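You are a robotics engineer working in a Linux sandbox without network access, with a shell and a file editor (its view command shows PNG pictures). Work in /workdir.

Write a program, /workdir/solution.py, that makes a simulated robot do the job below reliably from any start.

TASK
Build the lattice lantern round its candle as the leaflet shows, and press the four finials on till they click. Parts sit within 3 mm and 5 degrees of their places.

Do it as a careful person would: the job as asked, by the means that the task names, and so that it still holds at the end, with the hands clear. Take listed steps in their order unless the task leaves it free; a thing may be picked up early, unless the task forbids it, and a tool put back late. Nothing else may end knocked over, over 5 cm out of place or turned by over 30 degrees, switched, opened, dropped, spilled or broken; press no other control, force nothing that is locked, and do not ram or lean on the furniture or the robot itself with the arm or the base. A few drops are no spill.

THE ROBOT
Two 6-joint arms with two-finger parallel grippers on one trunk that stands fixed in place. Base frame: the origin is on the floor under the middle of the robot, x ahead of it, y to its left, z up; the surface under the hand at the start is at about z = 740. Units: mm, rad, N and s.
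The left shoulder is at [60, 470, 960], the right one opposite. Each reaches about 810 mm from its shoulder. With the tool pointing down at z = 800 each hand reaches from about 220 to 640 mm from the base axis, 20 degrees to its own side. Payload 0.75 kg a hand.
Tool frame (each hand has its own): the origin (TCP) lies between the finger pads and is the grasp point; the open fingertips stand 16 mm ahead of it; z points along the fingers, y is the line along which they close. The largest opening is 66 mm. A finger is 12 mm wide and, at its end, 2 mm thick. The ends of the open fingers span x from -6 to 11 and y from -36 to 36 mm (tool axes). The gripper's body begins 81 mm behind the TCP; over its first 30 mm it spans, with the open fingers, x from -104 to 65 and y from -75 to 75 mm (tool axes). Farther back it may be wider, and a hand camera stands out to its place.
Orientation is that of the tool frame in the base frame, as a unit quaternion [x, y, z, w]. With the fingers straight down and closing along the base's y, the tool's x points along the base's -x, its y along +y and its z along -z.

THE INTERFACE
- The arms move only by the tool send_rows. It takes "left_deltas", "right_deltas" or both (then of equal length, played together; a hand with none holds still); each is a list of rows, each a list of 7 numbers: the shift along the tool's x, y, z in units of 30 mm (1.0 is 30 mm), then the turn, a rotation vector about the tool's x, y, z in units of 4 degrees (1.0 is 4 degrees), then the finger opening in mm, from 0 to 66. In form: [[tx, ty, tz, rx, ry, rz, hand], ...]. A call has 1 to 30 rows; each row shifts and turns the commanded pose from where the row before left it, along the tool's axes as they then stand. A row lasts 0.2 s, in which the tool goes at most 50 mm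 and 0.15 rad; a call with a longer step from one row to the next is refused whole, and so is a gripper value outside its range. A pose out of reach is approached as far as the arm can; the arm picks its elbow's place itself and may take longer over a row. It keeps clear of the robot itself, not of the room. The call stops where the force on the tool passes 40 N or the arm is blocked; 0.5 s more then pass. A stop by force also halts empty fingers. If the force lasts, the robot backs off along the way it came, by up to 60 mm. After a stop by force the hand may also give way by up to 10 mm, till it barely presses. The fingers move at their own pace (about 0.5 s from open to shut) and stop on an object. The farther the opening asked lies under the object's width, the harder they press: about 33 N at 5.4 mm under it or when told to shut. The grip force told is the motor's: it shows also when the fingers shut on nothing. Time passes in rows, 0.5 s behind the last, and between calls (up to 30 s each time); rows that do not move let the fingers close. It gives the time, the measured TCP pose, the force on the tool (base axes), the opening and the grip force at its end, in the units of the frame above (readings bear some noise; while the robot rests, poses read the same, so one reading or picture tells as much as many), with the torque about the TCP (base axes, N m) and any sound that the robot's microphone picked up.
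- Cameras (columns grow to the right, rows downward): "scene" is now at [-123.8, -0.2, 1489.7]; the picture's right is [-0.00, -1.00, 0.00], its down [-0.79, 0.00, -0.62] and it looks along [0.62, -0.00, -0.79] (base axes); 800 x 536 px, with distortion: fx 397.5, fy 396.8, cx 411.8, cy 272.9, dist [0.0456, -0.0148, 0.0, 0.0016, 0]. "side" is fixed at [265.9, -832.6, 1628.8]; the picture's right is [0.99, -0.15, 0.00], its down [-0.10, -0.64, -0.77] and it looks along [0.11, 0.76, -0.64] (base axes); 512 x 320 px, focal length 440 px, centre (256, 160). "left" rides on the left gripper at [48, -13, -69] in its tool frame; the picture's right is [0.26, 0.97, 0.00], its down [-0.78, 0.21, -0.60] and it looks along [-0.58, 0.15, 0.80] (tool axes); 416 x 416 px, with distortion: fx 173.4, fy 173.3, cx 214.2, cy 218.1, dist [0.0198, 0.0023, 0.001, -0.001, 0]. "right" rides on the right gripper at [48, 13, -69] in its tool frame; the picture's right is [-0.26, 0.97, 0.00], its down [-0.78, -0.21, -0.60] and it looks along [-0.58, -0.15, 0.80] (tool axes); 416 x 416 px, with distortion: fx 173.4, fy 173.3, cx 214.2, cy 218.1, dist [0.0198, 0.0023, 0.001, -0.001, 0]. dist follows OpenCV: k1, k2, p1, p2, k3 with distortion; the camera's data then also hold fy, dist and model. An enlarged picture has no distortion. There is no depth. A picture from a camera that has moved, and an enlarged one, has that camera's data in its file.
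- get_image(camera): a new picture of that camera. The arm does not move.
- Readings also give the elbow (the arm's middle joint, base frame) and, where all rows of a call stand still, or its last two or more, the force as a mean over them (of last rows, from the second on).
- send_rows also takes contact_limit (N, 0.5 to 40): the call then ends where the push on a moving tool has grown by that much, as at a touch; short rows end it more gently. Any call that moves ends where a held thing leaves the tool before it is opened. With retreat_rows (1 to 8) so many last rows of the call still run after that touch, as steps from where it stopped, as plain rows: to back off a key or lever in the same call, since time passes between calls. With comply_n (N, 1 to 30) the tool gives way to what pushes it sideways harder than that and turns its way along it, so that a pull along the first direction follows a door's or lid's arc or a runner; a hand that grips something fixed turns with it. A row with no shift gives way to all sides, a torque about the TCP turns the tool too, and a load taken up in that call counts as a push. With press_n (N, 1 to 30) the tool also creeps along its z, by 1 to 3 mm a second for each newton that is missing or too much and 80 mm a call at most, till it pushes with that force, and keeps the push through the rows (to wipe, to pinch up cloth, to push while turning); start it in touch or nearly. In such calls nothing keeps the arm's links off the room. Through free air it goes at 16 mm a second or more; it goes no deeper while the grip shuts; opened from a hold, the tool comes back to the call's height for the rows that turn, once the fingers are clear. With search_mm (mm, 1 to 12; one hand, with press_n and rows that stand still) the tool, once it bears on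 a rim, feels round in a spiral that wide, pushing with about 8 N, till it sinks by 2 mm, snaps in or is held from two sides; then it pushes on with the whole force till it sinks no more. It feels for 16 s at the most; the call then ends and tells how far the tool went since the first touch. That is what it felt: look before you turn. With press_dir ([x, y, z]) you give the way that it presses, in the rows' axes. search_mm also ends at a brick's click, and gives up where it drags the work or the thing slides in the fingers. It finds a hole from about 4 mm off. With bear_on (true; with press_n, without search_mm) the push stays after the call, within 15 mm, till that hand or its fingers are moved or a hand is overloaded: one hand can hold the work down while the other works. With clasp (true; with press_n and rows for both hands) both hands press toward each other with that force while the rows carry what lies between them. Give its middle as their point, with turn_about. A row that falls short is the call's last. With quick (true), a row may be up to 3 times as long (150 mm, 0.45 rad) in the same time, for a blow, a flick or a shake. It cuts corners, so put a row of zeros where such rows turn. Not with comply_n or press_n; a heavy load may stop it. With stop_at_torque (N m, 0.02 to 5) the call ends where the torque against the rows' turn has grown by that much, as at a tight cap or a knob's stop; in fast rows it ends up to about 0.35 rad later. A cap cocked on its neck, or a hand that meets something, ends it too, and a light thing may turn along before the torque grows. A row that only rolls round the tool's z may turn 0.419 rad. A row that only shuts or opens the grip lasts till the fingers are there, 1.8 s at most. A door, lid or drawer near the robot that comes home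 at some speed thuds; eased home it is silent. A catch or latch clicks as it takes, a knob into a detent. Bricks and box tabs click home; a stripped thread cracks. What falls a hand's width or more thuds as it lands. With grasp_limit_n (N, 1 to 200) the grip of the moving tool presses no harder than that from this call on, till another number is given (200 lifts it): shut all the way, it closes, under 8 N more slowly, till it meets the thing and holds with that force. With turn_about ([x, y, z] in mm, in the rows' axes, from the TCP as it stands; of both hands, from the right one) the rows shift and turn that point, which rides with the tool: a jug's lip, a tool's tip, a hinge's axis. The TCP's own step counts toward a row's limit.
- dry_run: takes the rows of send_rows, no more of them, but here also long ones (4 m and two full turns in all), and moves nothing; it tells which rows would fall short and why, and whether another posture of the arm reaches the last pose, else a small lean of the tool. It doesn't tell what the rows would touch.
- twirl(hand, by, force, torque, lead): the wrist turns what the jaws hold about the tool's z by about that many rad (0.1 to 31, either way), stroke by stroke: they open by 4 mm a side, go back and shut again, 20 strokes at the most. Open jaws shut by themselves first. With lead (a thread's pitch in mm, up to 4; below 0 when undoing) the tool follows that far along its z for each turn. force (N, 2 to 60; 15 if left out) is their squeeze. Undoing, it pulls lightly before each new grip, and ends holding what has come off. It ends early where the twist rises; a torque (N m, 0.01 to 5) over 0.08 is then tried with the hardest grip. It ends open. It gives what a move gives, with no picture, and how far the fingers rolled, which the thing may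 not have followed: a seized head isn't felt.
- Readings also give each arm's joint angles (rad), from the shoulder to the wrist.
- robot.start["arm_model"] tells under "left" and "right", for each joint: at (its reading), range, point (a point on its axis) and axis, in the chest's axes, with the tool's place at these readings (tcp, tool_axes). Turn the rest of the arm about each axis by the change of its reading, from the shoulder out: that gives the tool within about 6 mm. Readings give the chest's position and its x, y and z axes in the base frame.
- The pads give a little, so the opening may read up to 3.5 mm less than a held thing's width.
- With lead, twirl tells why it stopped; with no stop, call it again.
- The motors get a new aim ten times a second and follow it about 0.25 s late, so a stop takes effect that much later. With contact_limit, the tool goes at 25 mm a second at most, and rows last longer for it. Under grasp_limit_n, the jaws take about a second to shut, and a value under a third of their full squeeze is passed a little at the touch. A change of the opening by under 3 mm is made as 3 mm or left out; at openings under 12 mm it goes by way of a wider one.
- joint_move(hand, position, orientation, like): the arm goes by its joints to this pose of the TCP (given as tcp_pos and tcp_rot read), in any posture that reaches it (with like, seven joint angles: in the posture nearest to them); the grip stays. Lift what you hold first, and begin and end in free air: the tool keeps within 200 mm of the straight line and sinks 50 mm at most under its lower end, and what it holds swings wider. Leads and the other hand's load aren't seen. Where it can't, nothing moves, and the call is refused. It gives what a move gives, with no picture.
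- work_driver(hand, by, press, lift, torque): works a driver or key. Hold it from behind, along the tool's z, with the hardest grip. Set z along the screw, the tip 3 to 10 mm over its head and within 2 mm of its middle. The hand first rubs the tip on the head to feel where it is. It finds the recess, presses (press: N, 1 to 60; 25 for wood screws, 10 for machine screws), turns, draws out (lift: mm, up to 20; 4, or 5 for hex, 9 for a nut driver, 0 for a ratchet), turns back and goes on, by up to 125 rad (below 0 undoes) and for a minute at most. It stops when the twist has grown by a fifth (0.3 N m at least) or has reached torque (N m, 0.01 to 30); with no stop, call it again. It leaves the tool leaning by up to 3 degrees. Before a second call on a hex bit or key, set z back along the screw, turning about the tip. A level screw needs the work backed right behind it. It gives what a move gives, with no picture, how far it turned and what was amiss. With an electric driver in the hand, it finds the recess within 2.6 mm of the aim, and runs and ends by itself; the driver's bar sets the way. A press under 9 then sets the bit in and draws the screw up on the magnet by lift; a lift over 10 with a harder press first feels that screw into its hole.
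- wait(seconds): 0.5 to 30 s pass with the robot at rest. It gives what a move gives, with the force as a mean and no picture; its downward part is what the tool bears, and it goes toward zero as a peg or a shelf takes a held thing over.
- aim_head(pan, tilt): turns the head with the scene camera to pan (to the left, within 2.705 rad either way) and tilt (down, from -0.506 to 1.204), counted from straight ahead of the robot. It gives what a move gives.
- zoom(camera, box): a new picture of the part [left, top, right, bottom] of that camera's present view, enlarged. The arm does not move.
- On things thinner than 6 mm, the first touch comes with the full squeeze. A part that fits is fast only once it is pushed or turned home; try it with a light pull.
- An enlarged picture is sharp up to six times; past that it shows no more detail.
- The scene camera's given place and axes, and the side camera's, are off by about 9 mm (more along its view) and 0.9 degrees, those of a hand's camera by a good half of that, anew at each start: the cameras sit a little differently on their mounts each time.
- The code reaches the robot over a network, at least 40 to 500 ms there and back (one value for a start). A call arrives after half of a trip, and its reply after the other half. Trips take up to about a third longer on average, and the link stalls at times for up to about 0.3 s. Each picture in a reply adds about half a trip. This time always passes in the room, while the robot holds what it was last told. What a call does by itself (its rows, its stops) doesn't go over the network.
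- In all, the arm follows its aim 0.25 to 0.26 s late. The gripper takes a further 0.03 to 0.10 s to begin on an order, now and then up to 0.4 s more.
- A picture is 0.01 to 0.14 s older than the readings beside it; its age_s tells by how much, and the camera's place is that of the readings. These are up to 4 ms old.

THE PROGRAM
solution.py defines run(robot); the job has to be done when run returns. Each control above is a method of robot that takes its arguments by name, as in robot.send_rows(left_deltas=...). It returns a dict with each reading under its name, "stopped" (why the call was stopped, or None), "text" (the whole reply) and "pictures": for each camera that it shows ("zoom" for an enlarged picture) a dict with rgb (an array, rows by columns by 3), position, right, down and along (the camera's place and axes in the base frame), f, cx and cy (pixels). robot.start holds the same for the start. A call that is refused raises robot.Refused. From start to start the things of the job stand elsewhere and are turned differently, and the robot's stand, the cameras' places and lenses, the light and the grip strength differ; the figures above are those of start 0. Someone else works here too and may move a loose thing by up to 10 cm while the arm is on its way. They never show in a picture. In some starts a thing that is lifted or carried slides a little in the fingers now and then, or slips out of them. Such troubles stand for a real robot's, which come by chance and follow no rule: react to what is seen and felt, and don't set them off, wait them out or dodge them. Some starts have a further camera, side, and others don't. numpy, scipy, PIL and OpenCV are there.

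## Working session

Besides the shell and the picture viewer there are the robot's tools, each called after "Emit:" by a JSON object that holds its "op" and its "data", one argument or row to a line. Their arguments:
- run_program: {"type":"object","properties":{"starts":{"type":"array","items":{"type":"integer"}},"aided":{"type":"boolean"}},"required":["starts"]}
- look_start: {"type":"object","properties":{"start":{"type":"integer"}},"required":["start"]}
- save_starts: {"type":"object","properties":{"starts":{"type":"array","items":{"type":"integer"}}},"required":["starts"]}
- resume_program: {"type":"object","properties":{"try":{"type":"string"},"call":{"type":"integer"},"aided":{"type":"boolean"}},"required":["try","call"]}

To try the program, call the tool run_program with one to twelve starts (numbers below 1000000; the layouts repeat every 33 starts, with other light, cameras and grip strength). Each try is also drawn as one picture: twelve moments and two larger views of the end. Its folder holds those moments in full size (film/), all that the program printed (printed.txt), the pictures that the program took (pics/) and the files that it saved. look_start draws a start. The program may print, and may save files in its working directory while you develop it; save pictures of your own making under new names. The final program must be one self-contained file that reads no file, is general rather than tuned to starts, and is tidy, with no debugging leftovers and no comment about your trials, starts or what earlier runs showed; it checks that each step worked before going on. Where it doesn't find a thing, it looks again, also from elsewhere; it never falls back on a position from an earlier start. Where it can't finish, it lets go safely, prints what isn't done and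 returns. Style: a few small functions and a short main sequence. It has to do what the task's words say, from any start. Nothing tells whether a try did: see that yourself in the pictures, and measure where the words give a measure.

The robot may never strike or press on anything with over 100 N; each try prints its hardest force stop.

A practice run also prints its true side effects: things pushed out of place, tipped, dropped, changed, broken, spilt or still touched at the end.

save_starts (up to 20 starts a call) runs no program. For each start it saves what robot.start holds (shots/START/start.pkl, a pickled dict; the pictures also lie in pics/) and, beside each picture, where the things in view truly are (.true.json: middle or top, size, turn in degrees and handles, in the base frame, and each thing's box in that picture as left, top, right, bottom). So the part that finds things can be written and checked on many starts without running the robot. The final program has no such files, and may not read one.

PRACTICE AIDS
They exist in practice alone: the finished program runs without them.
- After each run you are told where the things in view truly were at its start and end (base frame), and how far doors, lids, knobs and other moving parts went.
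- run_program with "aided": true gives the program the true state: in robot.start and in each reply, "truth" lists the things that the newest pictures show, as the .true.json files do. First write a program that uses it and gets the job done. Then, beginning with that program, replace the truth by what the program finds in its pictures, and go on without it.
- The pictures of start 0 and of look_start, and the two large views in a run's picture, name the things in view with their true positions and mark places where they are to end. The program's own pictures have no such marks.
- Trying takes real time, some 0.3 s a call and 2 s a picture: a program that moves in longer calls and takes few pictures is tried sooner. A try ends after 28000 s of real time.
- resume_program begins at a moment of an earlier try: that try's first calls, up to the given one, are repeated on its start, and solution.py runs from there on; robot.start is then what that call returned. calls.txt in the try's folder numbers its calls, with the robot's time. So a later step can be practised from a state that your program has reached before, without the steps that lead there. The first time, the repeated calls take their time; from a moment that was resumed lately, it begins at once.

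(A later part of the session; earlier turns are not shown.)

```bash
cd /workdir; cat src/30_vision.py src/40_search.py
```

```text
# ---------------------------------------------------------------- matching shapes to pictures

def in_sight(eye, points, placed):
    """Which of the points none of the placed things, a list of (shape, pose), hides from the eye."""
    clear = np.ones(len(points), bool)
    for shape, where in placed:
        if clear.any():
            back = inv(where)
            clear[clear] = ~shape.hides(apply(back, eye), apply(back, points[clear]))
    return clear


def edges_in_sight(eye, shape, where, cover, wanted=None):
    points, tangents = shape.outline(apply(inv(where), eye))
    points, tangents = apply(where, points), tangents @ where[:3, :3].T
    keep = wanted(points) if wanted else np.ones(len(points), bool)
    keep[keep] = in_sight(eye, points[keep], [(shape, where), *cover])
    return points[keep], tangents[keep]


class View:
    """An enlarged picture, and the pose of the camera that took it."""

    def __init__(self, picture):
        self.image = cv2.GaussianBlur(np.float32(picture["rgb"]), (0, 0), 0.8)
        self.focal, self.centre = picture["f"], np.array([picture["cx"], picture["cy"]], float)
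        axes = np.array([picture["right"], picture["down"], picture["along"]]).T
        self.pose = pose(picture["position"], Rotation.from_matrix(axes).as_matrix())

    def project(self, points):
        local = apply(inv(self.pose), points)
        return local[..., :2] / np.maximum(local[..., 2:], 1) * self.focal + self.centre

    def frames(self, points):
        pixels = self.project(points)
        inside = ((pixels > 4) & (pixels < np.array(self.image.shape[1::-1]) - 5)).all(1)
        return inside & (apply(inv(self.pose), points)[:, 2] > 8)

    def edges(self, shape, where, cover):
        """The edge points of a shape that show in the picture, and their directions."""
        return edges_in_sight(self.pose[:3, 3], shape, where, cover, self.frames)

    def across(self, points, tangents, reach):
        """Contrast along the normal of each edge point, and how its pixel moves that way per mm."""
        pixels = self.project(points)
        along = self.project(points + 0.01 * tangents) - pixels
        along /= np.linalg.norm(along, axis=1, keepdims=True) + 1e-12
        normal = along[:, ::-1] * [1, -1]
        rate = np.stack([((self.project(points + 0.01 * e) - pixels) * normal).sum(1) * 100
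                         for e in np.eye(3)], 1)
        line = pixels[:, None] + np.arange(-reach - 1, reach + 2)[:, None] * normal[:, None]
        colour = np.mean([cv2.remap(self.image, np.float32(line + k * along[:, None]), None, cv2.INTER_LINEAR,
                                    borderMode=cv2.BORDER_REPLICATE) for k in (-2, 0, 2)], 0)
        change = np.linalg.norm(colour[:, 2:] - colour[:, :-2], axis=2) / 2
        return change / (cv2.blur(colour.mean(2), (9, 1))[:, 1:-1] + 40), rate


def coarse_step(contrast, rates, sigma):
    """The twist within about two sigma that lays most edge points on edges, by annealed sampling."""
    rng = np.random.default_rng(0)
    reach, contrast = contrast.shape[1] // 2, contrast / (contrast + 0.12)
    tried = np.vstack([np.zeros(6), rng.normal(size=(3000, 6)) * sigma])
    blur = 0.24 * np.median(np.linalg.norm(rates * sigma, axis=1))
    while True:
        width = max(blur, 0.7)
        ridge = (cv2.GaussianBlur(contrast, (0, 1), width, sigmaY=0.01)
                 - 0.7 * cv2.GaussianBlur(contrast, (0, 1), 3 * width, sigmaY=0.01))
        columns = np.clip(np.rint(tried @ rates.T).astype(int) + reach, 0, 2 * reach)
        score = ridge[np.arange(len(ridge)), columns].mean(1) * (1 - 0.015 * ((tried / sigma) ** 2).sum(1))
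        best = tried[np.argsort(-score)[:60]]
        if blur <= 0.7:
            return best[0]
        scatter = inv(rates.T @ rates * 4 / len(rates) / width ** 2 + np.diag(4 / sigma ** 2))
        tried = np.vstack([best, np.repeat(best, 14, 0) + rng.normal(size=(840, 6)) @ np.linalg.cholesky(scatter).T])
        blur *= 0.62


def nearest_edges(contrast, width):
    """For each edge point: the offset of the likeliest edge in pixels, and a weight for it."""
    reach, inner = contrast.shape[1] // 2, contrast[:, 1:-1]
    merit = ((inner >= contrast[:, :-2]) & (inner > contrast[:, 2:])) * inner / (inner + 0.12)
    merit = merit * np.exp(-0.5 * (np.arange(1 - reach, reach) / (width + 1)) ** 2)
    column = merit.argmax(1) + 1
    a, b, c = (contrast[np.arange(len(contrast)), column + k] for k in (-1, 0, 1))
    offset = column - reach + np.clip(0.5 * (a - c) / np.minimum(a - 2 * b + c, -1e-9), -0.5, 0.5)
    return offset, (merit.max(1) > 0) * b ** 2 / (b ** 2 + 0.04 ** 2) / (1 + (offset / width) ** 2) ** 2


def match(views, body, pivot, sigma, cover=()):
    """Moves a rigid body, a list of (shape, pose), onto the edges in the views.

    Sigma is its uncertainty about the pivot. Returns the move, the share of its edges that were
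    found, and the information that the views give about a twist of the moved pivot."""
    def measure(twist, reach):
        frame = pivot @ from_twist(twist)
        placed = [(shape, frame @ inv(pivot) @ where) for shape, where in body]
        contrasts, rates = [np.zeros((0, 2 * reach + 1), np.float32)], [np.zeros((0, 6))]
        for view, (i, part) in itertools.product(views, enumerate(placed)):
            points, tangents = view.edges(*part, [*placed[:i], *placed[i + 1:], *cover])
            if len(points):
                contrast, rate = view.across(points, tangents, reach)
                rate = rate @ pivot[:3, :3]
                contrasts.append(contrast)
                rates.append(np.c_[rate, np.cross((points - frame[:3, 3]) @ pivot[:3, :3], rate)])
        return np.vstack(contrasts), np.vstack(rates)

    twist, reach = np.zeros(6), 2
    for stage, size in enumerate((0, 1, 1 / 3, 3, 2, 1.5, 1.2, 1.2)):
        contrast, rates = measure(twist, reach)
        if len(rates) < 8:
            return np.eye(4), 0.0, np.zeros((6, 6))
        if stage == 0:
            expected = len(rates)
            reach = int(np.clip(2.5 * np.percentile(np.linalg.norm(rates * sigma, axis=1), 90), 7, 90))
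        elif stage < 3:
            twist = twist + coarse_step(contrast, rates, sigma * size)
            reach = max(reach // 3, 7) if stage == 1 else 7
        else:
            offset, weight = nearest_edges(contrast, size)
            information = rates.T @ (rates * weight[:, None]) / 4
            twist = twist + np.linalg.solve(information + np.diag(sigma ** -2),
                                            rates.T @ (weight * offset) / 4 - twist / sigma ** 2)
    return pivot @ from_twist(twist) @ inv(pivot), weight.sum() / max(len(weight), expected), information


# ---------------------------------------------------------------- searching the table

# Middle and width of each colour's redness, yellowness and lightness, against the table top.
COLOURS = {"walnut": ((0.185, 0.13, -0.95), (0.06, 0.08, 0.55)),
           "cherry": ((0.22, 0.15, -0.25), (0.05, 0.06, 0.30)),
           "maple": ((0.16, 0.23, -0.40), (0.055, 0.075, 0.60)),
           "pine": ((0.135, 0.32, -0.50), (0.05, 0.07, 0.75)),
           "brass": ((0.14, 0.62, -0.60), (0.13, 0.42, 0.95)),
           "flame": ((0.20, 0.38, -0.50), (0.08, 0.15, 0.40)),
           "wax": ((0.02, 0.05, -0.05), (0.06, 0.10, 0.55)),
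           "table": ((-0.01, 0.0, -0.10), (0.06, 0.07, 0.60))}
CELL = 3.0
GRID = np.stack(np.meshgrid(np.arange(220, 790, CELL), np.arange(-540, 570, CELL), [0.0], indexing="ij"), -1)[:, :, 0]


def sample(view, image, points):
    pixels = np.float32(view.project(points).reshape(-1, 2))
    values = [cv2.remap(image, chunk[None], None, cv2.INTER_LINEAR)[0]
              for chunk in np.array_split(pixels, len(pixels) // 30000 + 1)]
    return np.concatenate(values).reshape(np.shape(points)[:-1] + image.shape[2:])


def silhouettes(view, placed, grown=0.0):
    mask = np.zeros(view.image.shape[:2], np.uint8)
    for shape, where in placed:
        for hull in shape.hulls:
            cv2.fillConvexPoly(mask, cv2.convexHull(np.int32(np.rint(view.project(apply(where, hull))))), 1)
    return cv2.distanceTransform(1 - mask, cv2.DIST_L2, 3) <= grown


def table_white(view):
    seen = sample(view, view.image, GRID.reshape(-1, 3) + [0, 0, TABLE])
    grey = seen[np.ptp(seen, axis=1) < 0.2 * seen.max(1)]
    return np.median(grey[grey[:, 1] > 0.6 * np.percentile(grey[:, 1], 90)], 0)


def colour_map(view, colour):
    """How well each pixel fits a colour."""
    red, green, blue = np.log((view.image + 8) / (table_white(view) + 8)).transpose(2, 0, 1)
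    mean, width = np.float32(COLOURS[colour])
    shade = 1 - 0.6 * np.minimum(green, 0)
    misfit = np.square((np.dstack([(red - green) / shade, (green - blue) / shade, green]) - mean) / width)
    return np.float32(np.exp(-0.5 * np.square(misfit).sum(2)))


def edge_maps(view):
    """How strong an edge lies near each pixel, for eight directions of its course."""
    dx, dy = (cv2.Sobel(view.image, -1, k, 1 - k) / 8 for k in (1, 0))
    xx, xy, yy = (dx * dx).sum(2), (dx * dy).sum(2), (dy * dy).sum(2)
    light = cv2.blur(view.image.mean(2), (7, 7)) + 40
    maps = []
    for angle in np.arange(8) * np.pi / 8:
        c, s = float(np.cos(angle)), float(np.sin(angle))
        along = np.maximum(c * c * xx + 2 * c * s * xy + s * s * yy, 0)
        strength = np.maximum(np.sqrt(abs(xx + yy - along)) - np.sqrt(along), 0) / light
        maps.append(cv2.blur(cv2.dilate(strength / (strength + 0.05), np.ones((3, 3))), (3, 3)))
    return maps


def likeness(view, body, known):
    """How well the colours of a body show at its spots, and not round about it."""
    spots = [(colour, apply(where, spot)) for shape, where in body for colour, spot in shape.spots]
    if not spots:
        return 1.0
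    maps = {colour: colour_map(view, colour) for colour in dict(spots)}
    free = ~silhouettes(view, known, 1)
    scale = view.focal / np.linalg.norm(spots[0][1] - view.pose[:3, 3])
    around = silhouettes(view, body, 9 * scale) & ~silhouettes(view, body, 3 * scale) & free
    inside = np.mean([sample(view, maps[colour], spot) for colour, spot in spots])
    return inside * (1 - maps[spots[0][0]][around].sum() / (around.sum() + 1))


def likely_places(view, body, rests, known, cells):
    """Where on the table a body may be, likeliest first; for each place its likeliest resting poses."""
    explained = silhouettes(view, known, 1)
    colours = {colour: np.where(explained, np.float32(0.3), colour_map(view, colour))
               for colour in {colour for shape, _ in body for colour, _ in shape.spots}}
    edges = [np.where(explained, np.float32(0.3), strength) for strength in edge_maps(view)]
    scores = np.zeros((len(rests), len(cells)))
    for rest, score in zip(rests, scores):
        spots = [(colours[name], apply(rest @ where, spot)) for shape, where in body for name, spot in shape.spots]
        left, missing = np.arange(len(cells)), np.zeros(len(cells))
        for fits, spot in spots:
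            if len(left):
                missing[left] += (1 - sample(view, fits, cells[left] + spot)) / len(spots)
                left = left[missing[left] < 0.48]
        if len(left):
            middle = cells[left[missing[left].argmin()]]
            placed = [(shape, shift(*middle) @ rest @ where) for shape, where in body]
            points, tangents = map(np.vstack, zip(*[edges_in_sight(view.pose[:3, 3], *part, placed)
                                                    for part in placed]))
            course = view.project(points + tangents) - view.project(points)
            bins = np.rint(np.arctan2(course[:, 1], course[:, 0]) * 8 / np.pi).astype(int) % 8
            picked = np.unique(np.linspace(0, len(points) - 1, 70).astype(int))
            score[left] = (1 - missing[left]) * np.mean(
                [sample(view, edges[bins[i]], cells[left] + points[i] - middle) for i in picked], 0)
    best = scores.max(0)
    while best.max() > 0.18:
        distance = np.linalg.norm(cells - cells[best.argmax()], axis=1)
        near = np.flatnonzero(distance < 8)
        yield [shift(*cells[near[scores[k, near].argmax()]]) @ rests[k]
               for k in np.argsort(-scores[:, near].max(1))[:6] if scores[k, near].max() > 0]
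        best[distance < 17] = 0
```

```bash
cd /workdir; cat src/45_bench.py src/50_arm.py
```

```text
# ---------------------------------------------------------------- what is on the bench

class Trouble(Exception):
    """A step did not work out."""


def resting(count, span, *attitudes):
    """Poses on the table at the origin: each attitude at so many headings."""
    return [shift(z=TABLE) @ turn("z", span * k / count) @ attitude
            for attitude in attitudes or [np.eye(4)] for k in range(count)]


def lying(radius, length):
    return shift(z=radius) @ turn("y", QUARTER) @ shift(z=-length / 2)


UPRIGHT = resting(1, 0)
FALLEN_POST = [lying(10, 130) @ roll for roll in SQUARE]
# How the parts may lie on the table: as they are laid out, and after a fall.
RESTS = {CROWN: [resting(18, QUARTER, shift(z=6))],
         GRILLE: [resting(12, QUARTER)],
         SOCKET: [UPRIGHT],
         CANDLE: [UPRIGHT, resting(24, 4 * QUARTER, lying(18.5, 50))],
         FINIAL: [resting(24, 4 * QUARTER, lying(9, 25)), UPRIGHT],
         POST: [resting(48, 4 * QUARTER, *FALLEN_POST)],
         PANE: [resting(48, 4 * QUARTER, lying(2.5, 129) @ SQUARE[1])]}
PUT_DOWN = {GRILLE: UPRIGHT, SOCKET: UPRIGHT, CANDLE: UPRIGHT, CROWN: resting(3, QUARTER),
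            FINIAL: UPRIGHT + resting(8, 4 * QUARTER, lying(9, 25))}
ON_TABLE, PROPPED = spread(3, 3, 1, 0.6, 0.6, 5), spread(3, 3, 4, 3, 3, 3)  # the crown lies on laths
FOUND = 0.42  # the share of a thing's edges that has to show


def corners_of(placed):
    return np.vstack([apply(where, hull) for shape, where in placed for hull in shape.hulls])


def middle_of(placed):
    corners = corners_of(placed)
    return (corners.min(0) + corners.max(0)) / 2


def moved(move, placed):
    return [(shape, move @ where) for shape, where in placed]


class Thing:
    def __init__(self, shape, where, state="loose"):
        self.shape, self.pose, self.state = shape, where, state  # fixed, racked, loose, held, put or built
        self.clicked = False


class Bench:
    """The things on the table, in the frame of the head camera, levelled to the table top."""

    def __init__(self, robot):
        self.robot, self.things, self.cells = robot, [], GRID.reshape(-1, 3)
        robot.aim_head(pan=0.0, tilt=0.9)
        self.wide = View(robot.get_image(camera="scene")["pictures"]["scene"])

    def all(self, *kinds):
        """The things that have one of these shapes or states."""
        return [thing for thing in self.things if thing.shape in kinds or thing.state in kinds]

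    def placed(self, *left_out):
        return [(thing.shape, thing.pose) for thing in self.things
                if thing not in left_out and thing.state not in ("held", *left_out)]

    def free_seats(self, shape):
        built = [thing.pose for thing in self.all(shape) if thing.state == "built"]
        return [seat for seat in self.base.pose @ np.array(SEATS[shape])
                if all(apart(seat, where)[0] > 20 for where in built)]

    def slots(self, shape):
        """The ways in which a part can stand in its rack."""
        rack, slots = RACKS.get(shape, (None, []))
        return [self.all(rack)[0].pose @ slot @ twist for slot in slots for twist in SQUARE[:4 if shape is POST else 1]]

    def shows(self, points, *left_out):
        """Which of these points no thing hides from the head camera."""
        return in_sight(self.wide.pose[:3, 3], points, self.placed(*left_out))

    def view(self, points, margin=10):
        """The head camera's picture of these points."""
        pixels = self.wide.project(points)
        size = np.array(self.wide.image.shape[1::-1])
        half = size * np.clip(((np.ptp(pixels, axis=0) / 2 + margin) / size).max(), 1 / 12, 1 / 2)
        middle = np.clip((pixels.min(0) + pixels.max(0)) / 2, half, size - half)
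        box = [int(v) for v in (*(middle - half), *(middle + half))]
        view = View(self.robot.zoom(camera="scene", box=box)["pictures"]["zoom"])
        view.pose = self.wide.pose
        return view

    def overview(self):
        return self.view(self.cells + [0, 0, TABLE], 4)

    def search(self, eye, overview, body, rests, sigma, known):
        """The pose of a body that an overview shows and a closer picture by the same eye bears out, or None."""
        for poses in itertools.islice(likely_places(overview, body, rests, known, self.cells), 4):
            view = eye.view(corners_of(moved(poses[0], body)))
            pivot = pose(middle_of(moved(poses[0], body)), overview.pose[:3, :3] if sigma[2] > 9 else np.eye(3))
            fits = [(*match([view], moved(where, body), pivot, sigma, known), where) for where in poses]
            move, quality, _, where = max(fits, key=lambda fit: fit[1])
            colours = likeness(view, moved(move @ where, body), known)
            trace("search", body[0][0].name, (move @ where)[:3, 3], quality, colours)
            if quality > FOUND and colours > 0.58:
                return move @ where
        return None

    def level(self, overview, standing):
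        """Corrects the camera's height and tilt so that these things stand flat on the table."""
        places = np.array([thing.pose[:3, 3] for thing in standing])
        middle = self.wide.pose[:3, 3]
        weight, pull = inv(np.diag([15.0, DEG, DEG]) ** 2), np.zeros(3)
        for thing, place in zip(standing, places):
            x, y, _ = place - middle
            effect = np.array([[1, y, -x], [0, 1, 0], [0, 0, 1]])
            trust = effect.T @ np.diag([0.7, 0.2 * DEG, 0.2 * DEG] ** np.array(-2.0))
            weight += trust @ effect
            pull += trust @ [TABLE - place[2], thing.pose[1, 2], -thing.pose[0, 2]]
        move = pose(middle) @ from_twist(np.r_[0, 0, np.linalg.solve(weight, pull), 0]) @ pose(-middle)
        self.wide.pose = overview.pose = move @ self.wide.pose
        for thing in self.things:
            thing.pose = move @ thing.pose

    def find_fixtures(self):
        """Finds the racks with their parts, the base, the table's edges and the leaflet."""
        overview, standing = self.overview(), []
        racks = [(rack, [(part, slot) for slot in slots], UPRIGHT) for part, (rack, slots) in RACKS.items()]
        for shape, parts, rests in [*racks, (BASE, [], resting(18, QUARTER))]:
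            where = self.search(self, overview, [(shape, np.eye(4)), *parts], rests, spread(3, 3, 15, 1, 1, 2),
                                self.placed())
            if where is None:
                raise Trouble(f"the {shape.name} was not found")
            standing.append(Thing(shape, where, "fixed" if parts else "built"))
            self.things += [standing[-1]] + [Thing(part, where @ slot, "racked") for part, slot in parts]
            self.level(overview, standing)
        self.base = standing[-1]
        self.find_edges(overview)
        self.find_leaflet()

    def find_edges(self, overview):
        """The table's near and side edges, from the bare top in front of the racks."""
        bare = sample(overview, colour_map(overview, "table"), GRID + [0, 0, TABLE]) > 0.5
        x, y = GRID[:, 0, 0], GRID[0, :, 1]
        racks = np.array([rack.pose[:2, 3] for rack in self.all(POST_RACK, PANE_RACK)])
        between = (y > racks[:, 1].min()) & (y < racks[:, 1].max())
        rows = np.flatnonzero((bare[:, between].mean(1) < 0.3) & (x < racks[:, 0].min() - 30))
        front = x[rows.max() + 1] if len(rows) else x[0]
        off = bare[(x > front) & (x < front + 200)].mean(0) < 0.12
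        right = np.max(y, where=off & (y < racks[:, 1].min() - 90), initial=y[0])
        left = np.min(y, where=off & (y > racks[:, 1].max() + 90), initial=y[-1])
        trace("edges", front - racks[:, 0].min(), right, left)
        self.low, self.high = np.array([front, right]), np.array([racks[:, 0].max() + 300, left])
        self.cells = self.cells[((self.cells[:, :2] > self.low - 9) & (self.cells[:, :2] < self.high + 30)).all(1)]

    def find_leaflet(self):
        behind = self.cells[self.cells[:, 0] > self.high[0] - 80]
        view = self.view(np.vstack([behind + [0, 0, TABLE], behind + [80, 0, TABLE + 310]]))
        rests = [shift(z=TABLE) @ turn("z", angle * DEG - QUARTER) @ turn("x", 75 * DEG) for angle in range(-12, 13, 3)]
        for poses in likely_places(view, [(LEAFLET, np.eye(4))], rests, self.placed(), behind):
            self.leaflet = poses[0]
            trace("leaflet", self.leaflet[:2, 3] - self.all(POST_RACK)[0].pose[:2, 3], heading(self.leaflet) / DEG + 90)
            return
        raise Trouble("the leaflet was not found")

    def refit(self, things, sigma, view=None):
        """The move that lays these things onto a picture, by default a close one; None if they are not there."""
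        body, known = [(thing.shape, thing.pose) for thing in things], self.placed(*things)
        close = view is None
        view = view or self.view(corners_of(body))
        move, quality, _ = match([view], body, pose(middle_of(body)), sigma, known)
        if close or quality < 0.5: trace("refit", close, things[0].shape.name, quality, to_twist(inv(pose(middle_of(body))) @ move @ pose(middle_of(body))) / spread(1, 1, 1, 1, 1, 1))
        if close: snap("refit", view, moved(move, body), known)
        return move if quality > FOUND else None

    def follow_lantern(self, overview):
        """Measures where the lantern stands, and searches for it if it has been moved."""
        built, sigma = self.all("built"), spread(3, 3, 0.3, 0.1, 0.1, 3)
        move = self.refit(built, sigma)
        if move is None:
            body = [(thing.shape.unpainted(), inv(self.base.pose) @ thing.pose) for thing in built]
            rests = resting(20, QUARTER, turn("z", heading(self.base.pose) - QUARTER / 2))
            where = self.search(self, overview, body, rests, sigma, self.placed("built", "put", "loose"))
            if where is None:
                raise Trouble("the lantern was not found")
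            move = where @ inv(self.base.pose)
        for thing in built + [thing for thing in self.all("put") if self.seats(thing)]:
            thing.pose = move @ thing.pose

    def seats(self, thing):
        """Whether a part sits upright at one of the free seats."""
        return thing.pose[2, 2] > np.cos(4 * DEG) and any(
            apart(seat, thing.pose)[0] < 2.6 for seat in self.free_seats(thing.shape))

    def survey(self):
        """Checks where everything is, and searches for what is gone or has not been seen yet."""
        overview = self.overview()
        self.follow_lantern(overview)
        for thing in self.all("put", "loose", "racked"):
            if self.shows(apply(thing.pose, thing.shape.points), thing).mean() > 0.3 or thing.state == "put":
                self.check(thing, overview)
        self.search_missing(self, overview)

    def check(self, thing, overview):
        """Follows a thing that has shifted, counts one as built that sits right, and forgets one that is gone."""
        if thing.state != "put":
            move = self.refit([thing], ON_TABLE, overview)
            if move is not None and apart(thing.pose, move @ thing.pose)[0] < 3:
                return
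        seated = self.seats(thing)
        move = self.refit([thing], spread(0.7, 0.7, 3, 1.5, 1.5, 1.5) if seated else PROPPED if thing.shape is CROWN else ON_TABLE)
        if move is None:
            self.things.remove(thing)
            return
        before, thing.pose, thing.state = thing.pose, move @ thing.pose, "loose"
        if seated and self.seats(thing) and (thing.clicked or thing.shape is not FINIAL):
            thing.pose, thing.state = before, "built"
        for slot, twin in itertools.product(self.slots(thing.shape), SQUARE[:3:2] if thing.shape is PANE else SQUARE[:1]):
            distance, angle = apart(slot @ twin, thing.pose)
            if distance < 5 and angle < 8 * DEG:
                thing.pose, thing.state = slot, "racked"

    def search_missing(self, eye, overview, cover=()):
        for shape, choices in RESTS.items():
            for rests in choices:
                while len(self.all(shape)) < len(SEATS[shape]):
                    where = self.search(eye, overview, [(shape, np.eye(4))], rests,
                                        PROPPED if shape is CROWN else ON_TABLE, [*self.placed(), *cover])
                    if where is None:
                        break
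                    self.things.append(Thing(shape, where))


# ---------------------------------------------------------------- an arm

UPPER_ARM, FOREARM, HAND = np.array([59.55, 0, 300]), 300.0, 199.8
LOWEST = np.array([-2.0, -1.7, 0.52, -2.6, 0.15, -2.95])  # the joint ranges in which the arm moves well
HIGHEST = np.array([2.0, 1.19, 2.9, 2.6, 2.1, 2.95])
LEVERS = np.array([550, 550, 400, 250, 300, 100])  # about how far a joint moves a held part, per rad
PLAY = np.array([5, 13, 6.5, 3, 2, 5]) * 1e-3  # about how far friction leaves a joint behind its aim
SCATTER = np.array([1, 2, 4, 2.3, 4, 2.3]) * 1e-3  # how closely a joint comes to rest there
FOREARM_SHAPE = Shape().block(38, -30, FOREARM)
STIFFNESS = np.array([110, 330, 330, 55, 105, 25]) * 1e3  # N mm per rad


def hand_spheres(opening, sign):
    """Spheres (x, y, z, radius) that cover the hand, in its own frame."""
    spheres = []
    for z, side in itertools.product((15, 12, 8, 3, -4, -12, -21, -31, -41, -50), (-1, 1)):
        radius = min(1 + 0.165 * (16 - z), 8.5)
        half = min(5 + 0.33 * (16 - z), 22) - radius
        spheres += [(1 + x, side * (opening / 2 + 0.085 * (16 - z) + radius), z, radius) for x in (-half, 0, half)]
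    spheres += [(x, y, -68, 14) for x in (-9, 9) for y in range(-56, 57, 14)]
    spheres += [(x, y, z, 20) for x in (-8, 8) for y in (-18, 18) for z in (-92, -115)]
    spheres += [(x, y, -104, 21) for x in (-45, -68, -86) for y in (-7, 7)]
    spheres += [(49, 13 * sign, -68, 14), (30, 13 * sign, -68, 8)]
    return np.array(spheres + [(0, 0, z, 34) for z in (-145, -170, -200)])


class Arm:
    """Kinematics with what has been learnt of this arm's errors, and moves that allow for its friction."""

    def __init__(self, robot, side):
        self.robot, self.side, self.sign = robot, side, -1 if side == "left" else 1
        self.shoulder = np.array([60.0, -470.0 * self.sign, 960.0])
        self.errors = np.zeros(15)  # of the joints' zeros, the shoulder's place and the camera's mount
        self.read(robot.start)
        self.lens = View(robot.start["pictures"][side])
        self.mount = inv(self.nominal(self.q)) @ self.lens.pose
        self.opening = min(self.width, 66.0)
        self.play, self.clicked, self.other, self.load = PLAY.copy(), False, None, None
        self.lose_aim()

    def links(self, q):
        q = np.moveaxis(q * [self.sign, 1, 1, self.sign, 1, self.sign], -1, 0)
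        elbow = pose(self.shoulder) @ turn("z", q[0]) @ turn("y", q[1]) @ pose(UPPER_ARM) @ turn("y", q[2])
        wrist = elbow @ shift(z=FOREARM) @ turn("z", q[3]) @ turn("y", q[4]) @ turn("z", q[5])
        return elbow, wrist @ shift(z=HAND)

    def nominal(self, q):
        return self.links(q)[1]

    def tool(self, q=None, errors=None):
        errors = self.errors if errors is None else errors
        return pose(errors[6:9]) @ self.nominal((self.q if q is None else q) + errors[:6])

    def camera(self, q=None, errors=None):
        return self.tool(q, errors) @ self.mount @ from_twist((self.errors if errors is None else errors)[9:])

    def joints_for(self, tool):
        """The joint readings that give a tool pose, or an array of them; a stretched elbow if out of reach."""
        wrist = tool[..., :3, 3] - HAND * tool[..., :3, 2] - self.shoulder - self.errors[6:9]
        x, y, z = np.moveaxis(wrist, -1, 0)
        length, crook = np.linalg.norm(UPPER_ARM), np.arctan2(UPPER_ARM[0], UPPER_ARM[2])
        bend = np.arccos(np.clip((x * x + y * y + z * z - length ** 2 - FOREARM ** 2) / (2 * length * FOREARM), -1, 1))
        waist = np.arctan2(y, x)
        lift = np.arctan2(np.hypot(x, y), z) - np.arctan2(FOREARM * np.sin(bend), length + FOREARM * np.cos(bend))
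        m = turn("y", -lift - bend) @ turn("z", -waist) @ tool
        q = np.stack([waist, lift - crook, bend + crook, np.arctan2(m[..., 1, 2], m[..., 0, 2]),
                      np.arccos(np.clip(m[..., 2, 2], -1, 1)), np.arctan2(m[..., 2, 1], -m[..., 2, 0])], -1)
        return q * [self.sign, 1, 1, self.sign, 1, self.sign] - self.errors[:6]

    def locate(self, told, doubt):
        """Corrects the joint readings, which are so doubtful, by a reading of the tool's pose."""
        back, noise = inv(self.nominal(self.q)), np.array([0.1] * 3 + [1e-3] * 3)
        rates = np.array([to_twist(back @ m) for m in self.nominal(self.q + 1e-5 * np.eye(6))]).T / 1e-5 / noise[:, None]
        self.q = self.q + np.linalg.solve(rates.T @ rates + np.eye(6) / doubt ** 2,
                                          rates.T @ (to_twist(back @ told) / noise))

    def read(self, reply):
        self.q = np.delete(np.array(reply[self.side + "_joint angles"], float), 2)
        self.width, self.reply = reply[self.side + "_grip_width"], reply
        self.locate(pose(reply[self.side + "_tcp_pos"], Rotation.from_quat(reply[self.side + "_tcp_rot"]).as_matrix()), 6e-4)

    def send(self, aims):
        """One row for each aim."""
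        poses = self.nominal(np.vstack([self.aim, *aims]))
        units = np.array([30.0] * 3 + [4 * DEG] * 3)
        rows = [[*map(float, to_twist(step) / units), float(self.opening)] for step in inv(poses[:-1]) @ poses[1:]]
        for first in range(0, len(rows), 30):
            self.read(self.robot.send_rows(**{self.side + "_deltas": rows[first:first + 30]}))
            heard = self.reply["text"].partition("heard:")[2].partition("\n")[0]
            self.clicked |= "snap" in heard or "click" in heard
            trace("HEARD", heard) if heard else None
            if self.reply["stopped"]:
                self.lose_aim()
                raise Trouble(self.reply["stopped"])
        self.aim = np.array(aims[-1])

    def lose_aim(self):
        self.aim = self.q.copy()
        self.doubt = np.array([np.diag([8e-3, 0.2 * play]) ** 2 for play in PLAY])

    def follow(self, path, speed=30.0, free=True):
        """Runs smoothly from where the arm is through these joint poses, at up to so many mm a row.

        Each joint is led by its play. In free air, what the joints did improves the estimate of it."""
        path = np.vstack([self.q, path])
        steps = np.array([apart(a, b) for a, b in zip(self.nominal(path[:-1]), self.nominal(path[1:]))])
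        length = np.r_[0, np.cumsum(np.maximum(steps[:, 0] / speed, steps[:, 1] / min(0.11, speed / 200)) + 1e-9)]
        calls = int(length[-1] / 17) + 1
        rows = int(length[-1] * 1.57 / calls) + 4 if calls == 1 else 30
        eased = (np.arange(calls)[:, None] + np.sin(np.arange(1, rows + 1) / rows * QUARTER) ** 2).ravel() / calls
        wanted = np.array([np.interp(eased * length[-1], length, q) for q in path.T]).T
        travel = np.ptp(path, axis=0)
        ways = np.sign(np.diff(np.vstack([path[0], wanted]), axis=0)) * np.minimum(travel / SCATTER, 1)
        leads = itertools.accumulate(ways * self.play, lambda a, b: 0.4 * a + 0.6 * b, initial=self.aim - self.q)
        self.send(wanted + list(leads)[1:])
        trace("   FORCE", self.reply[self.side + "_force"]) if free and np.linalg.norm(self.reply[self.side + "_force"]) > 6 else None
        if free:
            self.learn_play(ways[-1], travel)

    def learn_play(self, way, travel):
        """A Kalman filter on each moved joint's aim and play."""
        for j in np.flatnonzero((abs(way) == 1) | (PLAY < 1.7 * SCATTER)):
            self.doubt[j] += np.diag([0.02 * travel[j] + 4e-4, 0.01 * PLAY[j]]) ** 2
            surprise, effect = self.q[j] - self.aim[j] + way[j] * self.play[j], np.array([1, -way[j]])
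            gain = self.doubt[j] @ effect / (effect @ self.doubt[j] @ effect + SCATTER[j] ** 2)
            self.doubt[j] -= np.outer(gain, effect @ self.doubt[j])
            self.aim[j] += gain[0] * surprise
            self.play[j] = np.clip(self.play[j] + gain[1] * surprise, 0.3 * PLAY[j], 2.5 * PLAY[j])

    def line(self, tool, speed=15.0, free=True):
        """Moves the tool straight to a pose."""
        start = self.tool()
        twist = to_twist(inv(start) @ tool)
        count = int(np.linalg.norm(twist[:3]) / 5 + np.linalg.norm(twist[3:]) / 0.05) + 1
        path = self.joints_for(np.array([start @ from_twist(twist * (k + 1) / count) for k in range(count)]))
        if path[:, 2].min() < 0.35 or abs(np.diff(np.vstack([self.q, path]), axis=0)).max() > 0.5:
            raise Trouble("a pose is out of reach")
        self.follow(path, speed, free)

    def settle(self, tool, tip=(0, 0, 0), within=(0.8, 0.8, 1.5)):
        """Corrects the pose until a point that rides with the tool is where it should be."""
        for attempt in range(6):
            miss = apply(self.tool(), tip) - apply(tool, tip)
            trace("   settle", miss)
            if (abs(miss) < within).all():
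                return
            if attempt and np.linalg.norm(miss) > 7:
                raise Trouble(f"the {self.side} hand is held back")
            self.line(tool, 5.0)

    def press(self, tool, tip, force):
        """Aims each joint so far past a tool pose that a point pushes straight down with this force."""
        q = self.joints_for(tool)
        heights = apply(self.nominal(q + 1e-5 * np.eye(7, 6)), [tip])[:, 0, 2]
        lead = force * (heights[6] - heights[:6]) / 1e-5 / STIFFNESS
        aim = q + lead + self.play * np.tanh(3 * lead / self.play)
        self.send([*np.linspace(self.aim, aim, 6)[1:], aim])

    def grip(self, opening):
        self.opening = float(np.clip(opening, 0, 66))
        self.send([self.aim] * 3)

    def relax(self):
        """Takes the load off the joints, so that the hand neither creeps on nor jumps when it opens."""
        self.send([*np.linspace(self.aim, self.q, 4)[1:], self.q])

    def view(self, points=None, margin=8):
        """The hand camera's picture of these points, or of all that it sees."""
        self.lens.pose, size = self.camera(), np.array(self.lens.image.shape[1::-1])
        pixels = np.clip([[0, 0], size] if points is None else self.lens.project(points), 8, size - 8)
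        half = np.clip(np.ptp(pixels, axis=0).max() / 2 + margin, size[0] / 12, size[0] / 2)
        middle = np.clip((pixels.min(0) + pixels.max(0)) / 2, half, size - half)
        box = [int(v) for v in (*(middle - half), *(middle + half))]
        view = View(self.robot.zoom(camera=self.side, box=box)["pictures"]["zoom"])
        trace("   creep", to_twist(inv(self.nominal(self.q) @ self.mount) @ view.pose) / spread(1, 1, 1, 1, 1, 1))
        self.locate(view.pose @ inv(self.mount), 0.02)  # the joints creep while the arm rests
        view.pose = self.camera()
        return view

    def body(self):
        """The shapes and poses of hand and forearm."""
        elbow = pose(self.errors[6:9]) @ self.links(self.q + self.errors[:6])[0]
        return [(hand_shape(self.width), self.tool()), (FOREARM_SHAPE, elbow)]

    def holding(self):
        return [(self.load.shape, self.tool() @ self.load.hold)] if self.load else []

    def spheres(self, q, opening):
        """Centres and radii of spheres that cover hand and forearm, for an array of joint poses."""
        elbow, tool = (pose(self.errors[6:9]) @ link for link in self.links(q + self.errors[:6]))
        hand = hand_spheres(opening, self.sign)
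        forearm = apply(elbow, [(0, 0, z) for z in range(60, 280, 40)])
        return np.concatenate([apply(tool, hand[:, :3]), forearm], -2), np.r_[hand[:, 3], [38] * 6]
```

```bash
cd /workdir; cat src/60_room.py src/65_plan.py
```

```text
# ---------------------------------------------------------------- moving about without touching

def obstacles(bench, *left_out):
    """The things, with the table, the robot's deck, the leaflet behind and what stands on the next table."""
    room = (Shape().block(2000, TABLE - 100, TABLE).block((200, 700), TABLE, 845)
            .block((600, 300), TABLE, TABLE + 45, (600, bench.high[1] + 335)))
    return [*bench.placed(*left_out), (room, np.eye(4)), (LEAFLET, bench.leaflet @ shift(z=5))]


def clearance(centres, radii, placed):
    """For each set of spheres, its distance from the nearest thing, up to 30 mm."""
    gaps = np.full(centres.shape[:-1], 30.0)
    for shape, where in placed:
        corners = corners_of([(shape, where)])
        near = ((centres > corners.min(0) - 68) & (centres < corners.max(0) + 68)).all(-1)
        gaps[near] = np.minimum(gaps[near], shape.distance(apply(inv(where), centres[near]))
                                - np.broadcast_to(radii, gaps.shape)[near])
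    return gaps.min(-1)


def slack(q):
    """How far joint poses are inside the ranges."""
    return np.minimum(q - LOWEST, HIGHEST - q).min(-1)


def route(arm, goal, placed):
    """Joint poses from the arm's to the goal that keep it and its load clear, also of the other arm."""
    def gaps_along(path):
        gaps = clearance(*arm.spheres(path, max(arm.width, 1)), placed)
        if arm.load:
            points = np.vstack([arm.load.shape.points[::3], *arm.load.shape.hulls])
            gaps = np.minimum(gaps, clearance(apply(arm.tool(path) @ arm.load.hold, points), 0, placed))
        return gaps

    placed, ends = [*placed, *arm.other.body(), *arm.other.holding()], np.array([arm.q, goal])
    allowed = np.minimum(gaps_along(ends), 20) - 1
    rng = np.random.default_rng(0)
    raises = rng.uniform((-0.15, -0.9, -0.1, 0, -0.4, 0), (0.15, -0.2, 0.6, 0, 0.2, 0), (200, 2, 6))
    raises *= np.maximum(rng.uniform(-0.2, 1, (200, 2, 1)), 0)
    best = (-np.inf, 0, None)
    for raised in sorted(raises, key=lambda option: abs(option).sum()):
        vias = np.vstack([arm.q, np.clip(ends + raised, np.minimum(LOWEST, ends), np.maximum(HIGHEST, ends)), goal])
        path = np.vstack([np.linspace(a, b, int((abs(b - a) * LEVERS).max() / 10) + 2)[1:]
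                          for a, b in zip(vias, vias[1:])])
        gaps, from_ends = gaps_along(path), (abs(path[:, None] - ends) * LEVERS).max(2)
        spare = (gaps - np.minimum((allowed + 0.2 * from_ends).min(1), 19)).min()
        if spare > best[0]:
            best = (spare, gaps.min(), path)
        if spare >= 0:
            break
    if best[0] < 0: trace("   route", best[0], best[1], allowed)
    if best[1] < min(allowed.min() - 2, 4):
        raise Trouble("there is no clear way")
    return best[2]


def travel(arm, tool, placed):
    arm.follow(route(arm, arm.joints_for(tool), placed), 25 if arm.load else 35)


def parked(arm):
    return shift(240, -540 * arm.sign, 1080) @ turn("y", np.pi)


def park(arm, bench):
    if apart(arm.tool(), parked(arm))[0] > 60:
        travel(arm, parked(arm), obstacles(bench))


def clear_the_view(arm):
    """Folds the arm aside before anything is known about the table: up first, then round."""
    goal = arm.joints_for(parked(arm))
    above = np.r_[arm.q[0], goal[1:]]
    arm.follow(np.vstack([np.linspace(arm.q, above, 20), np.linspace(above, goal, 20)]))


# ---------------------------------------------------------------- learning an arm's errors

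PRIOR = np.r_[[0.035] * 6, 15, 15, 6, 3, 3, 3, [0.5 * DEG] * 3]


def camera_rates(arm, q):
    back = inv(arm.camera(q))
    return np.array([to_twist(back @ arm.camera(q, arm.errors + step)) for step in np.diag(PRIOR) * 1e-3]).T * 1e3


def lookouts(arm, targets, distances, placed, count=500, tilt=1.0, ahead=-15):
    """Joint poses in which the hand camera sees one of the targets, well clear of everything."""
    rng = np.random.default_rng(1)
    tools = (turn("z", rng.uniform(-np.pi, np.pi, count)) @ turn("y", np.pi - rng.uniform(0, tilt, count))
             @ turn("z", rng.uniform(-np.pi, np.pi, count)))
    aims = tools[:, :3, 2] * rng.uniform(*distances, (count, 1)) + ahead * tools[:, :3, 0]
    tools[:, :3, 3] = np.array(targets)[rng.integers(len(targets), size=count)] - aims
    q = arm.joints_for(tools)
    q = q[(slack(q) > 0.05) & (abs(q[:, 3]) < 1.5)]
    return q[clearance(*arm.spheres(q, 66), placed) > 29]


def fit_errors(arm, looks, expected):
    """Fits the arm's errors to (joints, camera pose, weight) looks; gives their information and each misfit."""
    for _ in range(3):
        known, pull, misfits = np.eye(15), (expected - arm.errors) / PRIOR, []
        for q, seen, weight in looks:
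            rate, miss = camera_rates(arm, q), to_twist(inv(arm.camera(q)) @ seen)
            known += rate.T @ weight @ rate
            pull += rate.T @ weight @ miss
            misfits.append(miss @ weight @ miss)
        arm.errors = arm.errors + PRIOR * np.linalg.solve(known, pull)
    return known, misfits


def calibrate(arm, bench):
    """Looks at the racks and the base from several sides, and fits the arm's errors to what it saw."""
    marks = bench.placed("loose")
    targets = [middle_of([mark]) for mark in marks if mark[0] in (BASE, POST_RACK, PANE_RACK)]
    options = list(lookouts(arm, targets, (180, 230), obstacles(bench), 1200))[:120]
    rates = [camera_rates(arm, q) for q in options]
    floor, expected = np.diag(spread(0.4, 0.4, 0.4, 0.12, 0.12, 0.12) ** 2), arm.errors
    known, looks = np.eye(15), []
    for _ in range(20):
        gains = [np.linalg.slogdet(known + r.T @ inv(floor) @ r)[1] - abs(q - arm.q).sum() / 2
                 for q, r in zip(options, rates)]
        goal, _ = options.pop(np.argmax(gains)), rates.pop(np.argmax(gains))
        travel(arm, arm.tool(goal), obstacles(bench))
        view, rate = arm.view(), camera_rates(arm, arm.q)
        sigma = np.sqrt(np.diag(rate @ inv(known) @ rate.T + 4 * floor))
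        cover = [*arm.body(), *bench.placed("fixed", "racked", "built")]
        move, quality, information = max((match([view], marks, view.pose, sigma * scale, cover) for scale in (1, 2)),
                                         key=lambda fit: fit[1])
        trace("calib", arm.q, quality, to_twist(inv(view.pose) @ move @ view.pose) / spread(1, 1, 1, 1, 1, 1))
        if quality > 0.45:
            looks.append((arm.q, inv(move) @ view.pose, inv(inv(information + np.diag(sigma ** -2)) + floor)))
            known, misfits = fit_errors(arm, looks, expected)
            while len(looks) > 3 and max(misfits) > 40:
                trace("   outlier", np.array(misfits))
                del looks[np.argmax(misfits)]
                known, misfits = fit_errors(arm, looks, expected)
        if len(looks) == 7:
            trace("errors", arm.errors / PRIOR, np.array(misfits))
            return
    raise Trouble(f"the {arm.side} hand's camera could not be matched to the table")


# ---------------------------------------------------------------- choosing hand, grip and place

def pinches(spots, yaws, tilts, beyond=5.0):
    """Tool poses in a part's frame whose fingertips reach so far beyond a spot on it."""
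    return np.array([yaw @ pose(spot) @ turn("y", np.pi - tilt * DEG) @ shift(z=beyond - 16)
                     for yaw in yaws for spot in spots for tilt in tilts])


class Handling:
    """How a part is held: the turns that leave it the same, its grips, its width between the fingers,
    their room to either side, and how deep it goes into its place."""

    def __init__(self, twins, grips, width, room, depth, best_tilt=10):
        self.twins, self.grips, self.width, self.opening, self.depth = twins, grips, width, width + 2 * room, depth
        self.costs = ((np.arccos(-grips[:, 2, 2]) / DEG - best_tilt) / 45) ** 2 + (apply(grips, [(0, 0, 11)])[:, 0, 0] / 35) ** 2


HANDLING = {
    BASE: Handling(SQUARE, np.vstack([pinches([(0, 0, 22.7 + 5 * np.sin(tilt * DEG))], ROUND[:6], [tilt], 0)
                                      for tilt in range(0, 61, 10)]), 58, 4, 0),
    SOCKET: Handling(ROUND, pinches([(0, 0, 15)], ROUND[:1], range(0, 61, 10)), 48, 8, 6),
    CANDLE: Handling(ROUND, pinches([(0, 0, 37)], ROUND[:1], range(0, 71, 10)), 37, 9, 19),
    POST: Handling(SQUARE[:1], pinches([(0, 0, 112)], SQUARE, range(0, 61, 5)), 20, 7, 15),
    PANE: Handling(SQUARE[::2], pinches([(x, 0, 124) for x in (-24, -12, 0, 12, 24)], SQUARE[:1], range(0, 71, 7)),
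                   5, 7, 130),
    CROWN: Handling(SQUARE, pinches([(x, y, 8) for x in (-15, 0, 15) for y in (-53, 53)], SQUARE[:1],
                                    range(0, 51, 10), 4.0), 34, 8, 25),
    GRILLE: Handling(SQUARE, pinches([(0, 0, 28)], ROUND[:6], range(0, 61, 10)), 20, 8, 6),
    FINIAL: Handling(ROUND, np.vstack([pinches([(0, 0, 10)], ROUND[:1], range(20, 141, 10), 3.0),
                                       pinches([(0, 0, 10)], ROUND[:1], range(80, 141, 15), 3.0) @ SQUARE[2]]),
                     18, 7, 11, 50)}
STAND_OFF = 40.0
LIFT = 42.0
REGRASP = 2.0  # the cost of putting a part down and taking it anew


def grip_costs(arms, how, where, rise, *groups):
    """For each arm, twin and grip on a part at this pose: what it costs to get there, to back off and
    to rise from there, and then what each group of obstacles adds."""
    tools = where @ how.twins[:, None] @ how.grips
    tools = np.array([tools, tools @ shift(z=-15), tools @ shift(z=-STAND_OFF),
                      shift(z=min(rise, 20)) @ tools, shift(z=rise) @ tools])
    costs = np.zeros((1 + len(groups), len(arms), *tools.shape[1:3]))
    for k, arm in enumerate(arms):
        q = arm.joints_for(tools)
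        spare = slack(q).min(0)
        able = (spare > 0) & (np.ptp(q, axis=0).max(-1) < 1.0)
        costs[0, k] = np.where(able, 12 * np.maximum(0.45 - spare, 0) ** 2 + how.costs / 2, np.inf)
        if groups and able.any():
            spheres = arm.spheres(q[:, able], how.opening)
            for cost, placed in zip(costs[1:, k], groups):
                gap = clearance(*spheres, placed).min(0)
                cost[able] = np.where(gap > 1, (np.maximum(9 - gap, 0) / 7) ** 2, np.inf)
    return costs


class Move:
    """The cheapest way to take a thing and to put it at a goal with one grip."""

    def __init__(self, arms, thing, how, goal, taking, putting):
        costs = taking.min(1) + putting.min(1)
        a, g = np.unravel_index(costs.argmin(), costs.shape)
        first, last = how.twins[taking[a, :, g].argmin()], how.twins[putting[a, :, g].argmin()]
        self.arm, self.thing, self.how, self.cost = arms[a], thing, how, costs[a, g]
        self.grip, self.goal = first @ how.grips[g], goal @ last @ inv(first)


def spare_places(bench, shape, keep_free):
    """Where a part can be put down: in its rack, or on the bare table near the robot."""
    if shape in RACKS:
        return bench.slots(shape)
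    radius = np.linalg.norm(corners_of([(shape, np.eye(4))])[:, :2], axis=1).max()
    cells = GRID[::5, ::5].reshape(-1, 3) + [0, 0, TABLE + 8]
    cells = cells[((cells[:, :2] > bench.low + radius + 20) & (cells[:, :2] < bench.high - radius - 20)).all(1)]
    gaps = np.min([other.distance(apply(inv(where), cells)) for other, where in [*bench.placed(), *keep_free]], 0)
    reach = np.hypot(cells[:, 0] - 60, abs(cells[:, 1]) - 470)
    merit = np.where((gaps > radius + 15) & bench.shows(cells),
                     np.minimum(gaps - radius, 55) - abs(reach - 420) / 6, -np.inf)
    places = []
    while merit.max() > -np.inf and len(places) < 5:
        places.append(shift(*cells[merit.argmax(), :2]))
        merit[np.linalg.norm(cells - cells[merit.argmax()], axis=1) < 70] = -np.inf
    return [place @ rest for place in places for rest in PUT_DOWN[shape]]


def awkward_move(bench, arms, finial, places):
    """Fetches a finial that lies too far off for the usual grips, with the best of many skewed ones."""
    rng, count, placed = np.random.default_rng(0), 20000, obstacles(bench, finial)
    lean, skew, tilt = rng.uniform((-15, -33, 45), (15, 33, 135), (count, 3)).T * DEG
    grips = turn("z", lean) @ turn("x", skew) @ turn("y", tilt) @ shift(z=-14) @ SQUARE[2 * rng.integers(2, size=count)]
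    grips[:, 2, 3] += rng.uniform(6, 15, count)
    costs = grip_costs(arms, Handling(ROUND[:1], grips, 18, 6, 0, 90), finial.pose, LIFT, placed).sum(0)
    best = np.argsort(costs.min((0, 1)))[:40]
    how = Handling(ROUND[:1], grips[best], 18, 6, 0, 90)
    return min((Move(arms, finial, how, place, costs[..., best], grip_costs(arms, how, place, LIFT, placed).sum(0))
                for place in places), key=lambda move: move.cost)


def next_move(bench, arms, parts, seats, keep_free=()):
    """The first move of the cheapest order in which like parts get to their seats, directly or by way of
    a spare place. With something to keep free, it is the move to a spare place."""
    shape, places = parts[0].shape, [part.pose for part in parts] + seats
    how, starts, ends = HANDLING[shape], frozenset(range(len(parts))), frozenset(range(len(parts), len(places)))
    groups = [obstacles(bench, *parts)] + [[(shape, place)] for place in places]
    places += spare_places(bench, shape, keep_free)

    @functools.lru_cache(None)
    def costs_at(k):
        return grip_costs(arms, how, places[k], how.depth + 12 if k in ends else LIFT, *groups)

    @functools.lru_cache(None)
    def among(k, others):
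        taken = any(np.linalg.norm((places[k] - places[i])[:3, 3]) < 15 for i in others)
        return costs_at(k)[[0, 1] + [2 + i for i in others]].sum(0) + (np.inf if taken else 0)

    @functools.lru_cache(None)
    def leg(i, j, others):
        return (among(i, others).min(1) + among(j, others).min(1)).min()

    @functools.lru_cache(None)
    def cheapest(filled):
        orders = []
        for i, j in itertools.product(filled & starts, ends - filled):
            others = filled - {i}
            ways = [(np.inf if keep_free else leg(i, j, others), j)]
            if ways[0][0] > REGRASP + 1:
                ways += [(leg(i, k, others) + min(leg(k, j, others), 20 if keep_free else np.inf) + REGRASP, k)
                         for k in range(len(groups) - 1, len(places))]
            cost, first = min(ways)
            orders.append((min(cost, 50 + len(filled & starts)) + cheapest(others | {j})[0], i, first))
        return min(orders, default=(0,))

    total, i, j = cheapest(starts)
    move = Move(arms, parts[i], how, places[j], among(i, starts - {i}), among(j, starts - {i}))
    trace("plan", shape.name, total, i, j - len(parts), move.cost, move.arm.side, np.arccos(-move.grip[2, 2]) / DEG)
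    if move.cost == np.inf and shape is FINIAL:
        move = awkward_move(bench, arms, parts[i], places[len(groups) - 1:])
    if move.cost == np.inf:
        raise Trouble(f"no hand can move the {shape.name}")
    return move


def slide_path(start, goal):
    angle, way = heading(goal @ inv(start)), goal[:3, 3] - start[:3, 3]
    return [pose(start[:3, 3] + share * way) @ turn("z", share * angle) @ pose(axes=start[:3, :3])
            for share in np.linspace(0, 1, 12)]


def gap_to_base(path, thing):
    points = apply(inv(np.array(path)), apply(thing.pose, thing.shape.points))
    return BASE.distance(points * [1, 1, 0] + [0, 0, 9]).min()


def in_the_way(bench, path):
    """The loose things that the base would touch on this path, or that no hand could get at beside the lantern."""
    return [thing for thing in bench.all("loose") if gap_to_base(path, thing) < 8
            or gap_to_base(path[-1:], thing) < {FINIAL: 50, GRILLE: 25}.get(thing.shape, 12)]


def choose_site(bench, arms):
    """The move that brings the base to where posts and panes are best put in, between the racks."""
    start, racks = bench.base.pose, bench.all(POST_RACK, PANE_RACK)
    middle = np.mean([rack.pose[1, 3] for rack in racks]) + 20
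    takings = {shape: [grip_costs(arms, HANDLING[shape], thing.pose, LIFT)[0] for thing in bench.all(shape)]
               for shape in RACKS}
    others = obstacles(bench, bench.base, "loose")
    taking, options = grip_costs(arms, HANDLING[BASE], start, 5, others).sum(0), []
    for x, y, angle in itertools.product((95, 115, 135), range(-40, 41, 20), np.arange(-30, 46, 15) * DEG):
        angle = (angle - heading(start) + QUARTER / 2) % QUARTER - QUARTER / 2
        site = pose((bench.low[0] + x, middle + y, start[2, 3]), turn("z", angle)[:3, :3] @ start[:3, :3])
        path = slide_path(start, site)
        if any(gap_to_base(path, rack) < 2 or gap_to_base([site], rack) < 8 for rack in racks):
            continue
        total = 0.7 * len(in_the_way(bench, path))
        for shape in RACKS:
            how = HANDLING[shape]
            puttings = [grip_costs(arms, how, site @ seat, how.depth + 12)[0] for seat in SEATS[shape]]
            costs = np.array([[min((a.min(1) + b.min(1)).min(), a.min() + b.min() + 2 * REGRASP, 50)
                               for b in puttings] for a in takings[shape]])
            total += costs[linear_sum_assignment(costs)].sum()
        options.append((total, site))
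    for total, site in sorted(options, key=lambda option: option[0]):
        both = taking + grip_costs(arms, HANDLING[BASE], site, 5, others).sum(0)
        if both.min() < np.inf:
            trace("site", total, site[:2, 3], heading(site) / DEG % 90, both.min())
            return Move(arms, bench.base, HANDLING[BASE], site, both, both)
    raise Trouble("the base cannot be brought within reach")
```

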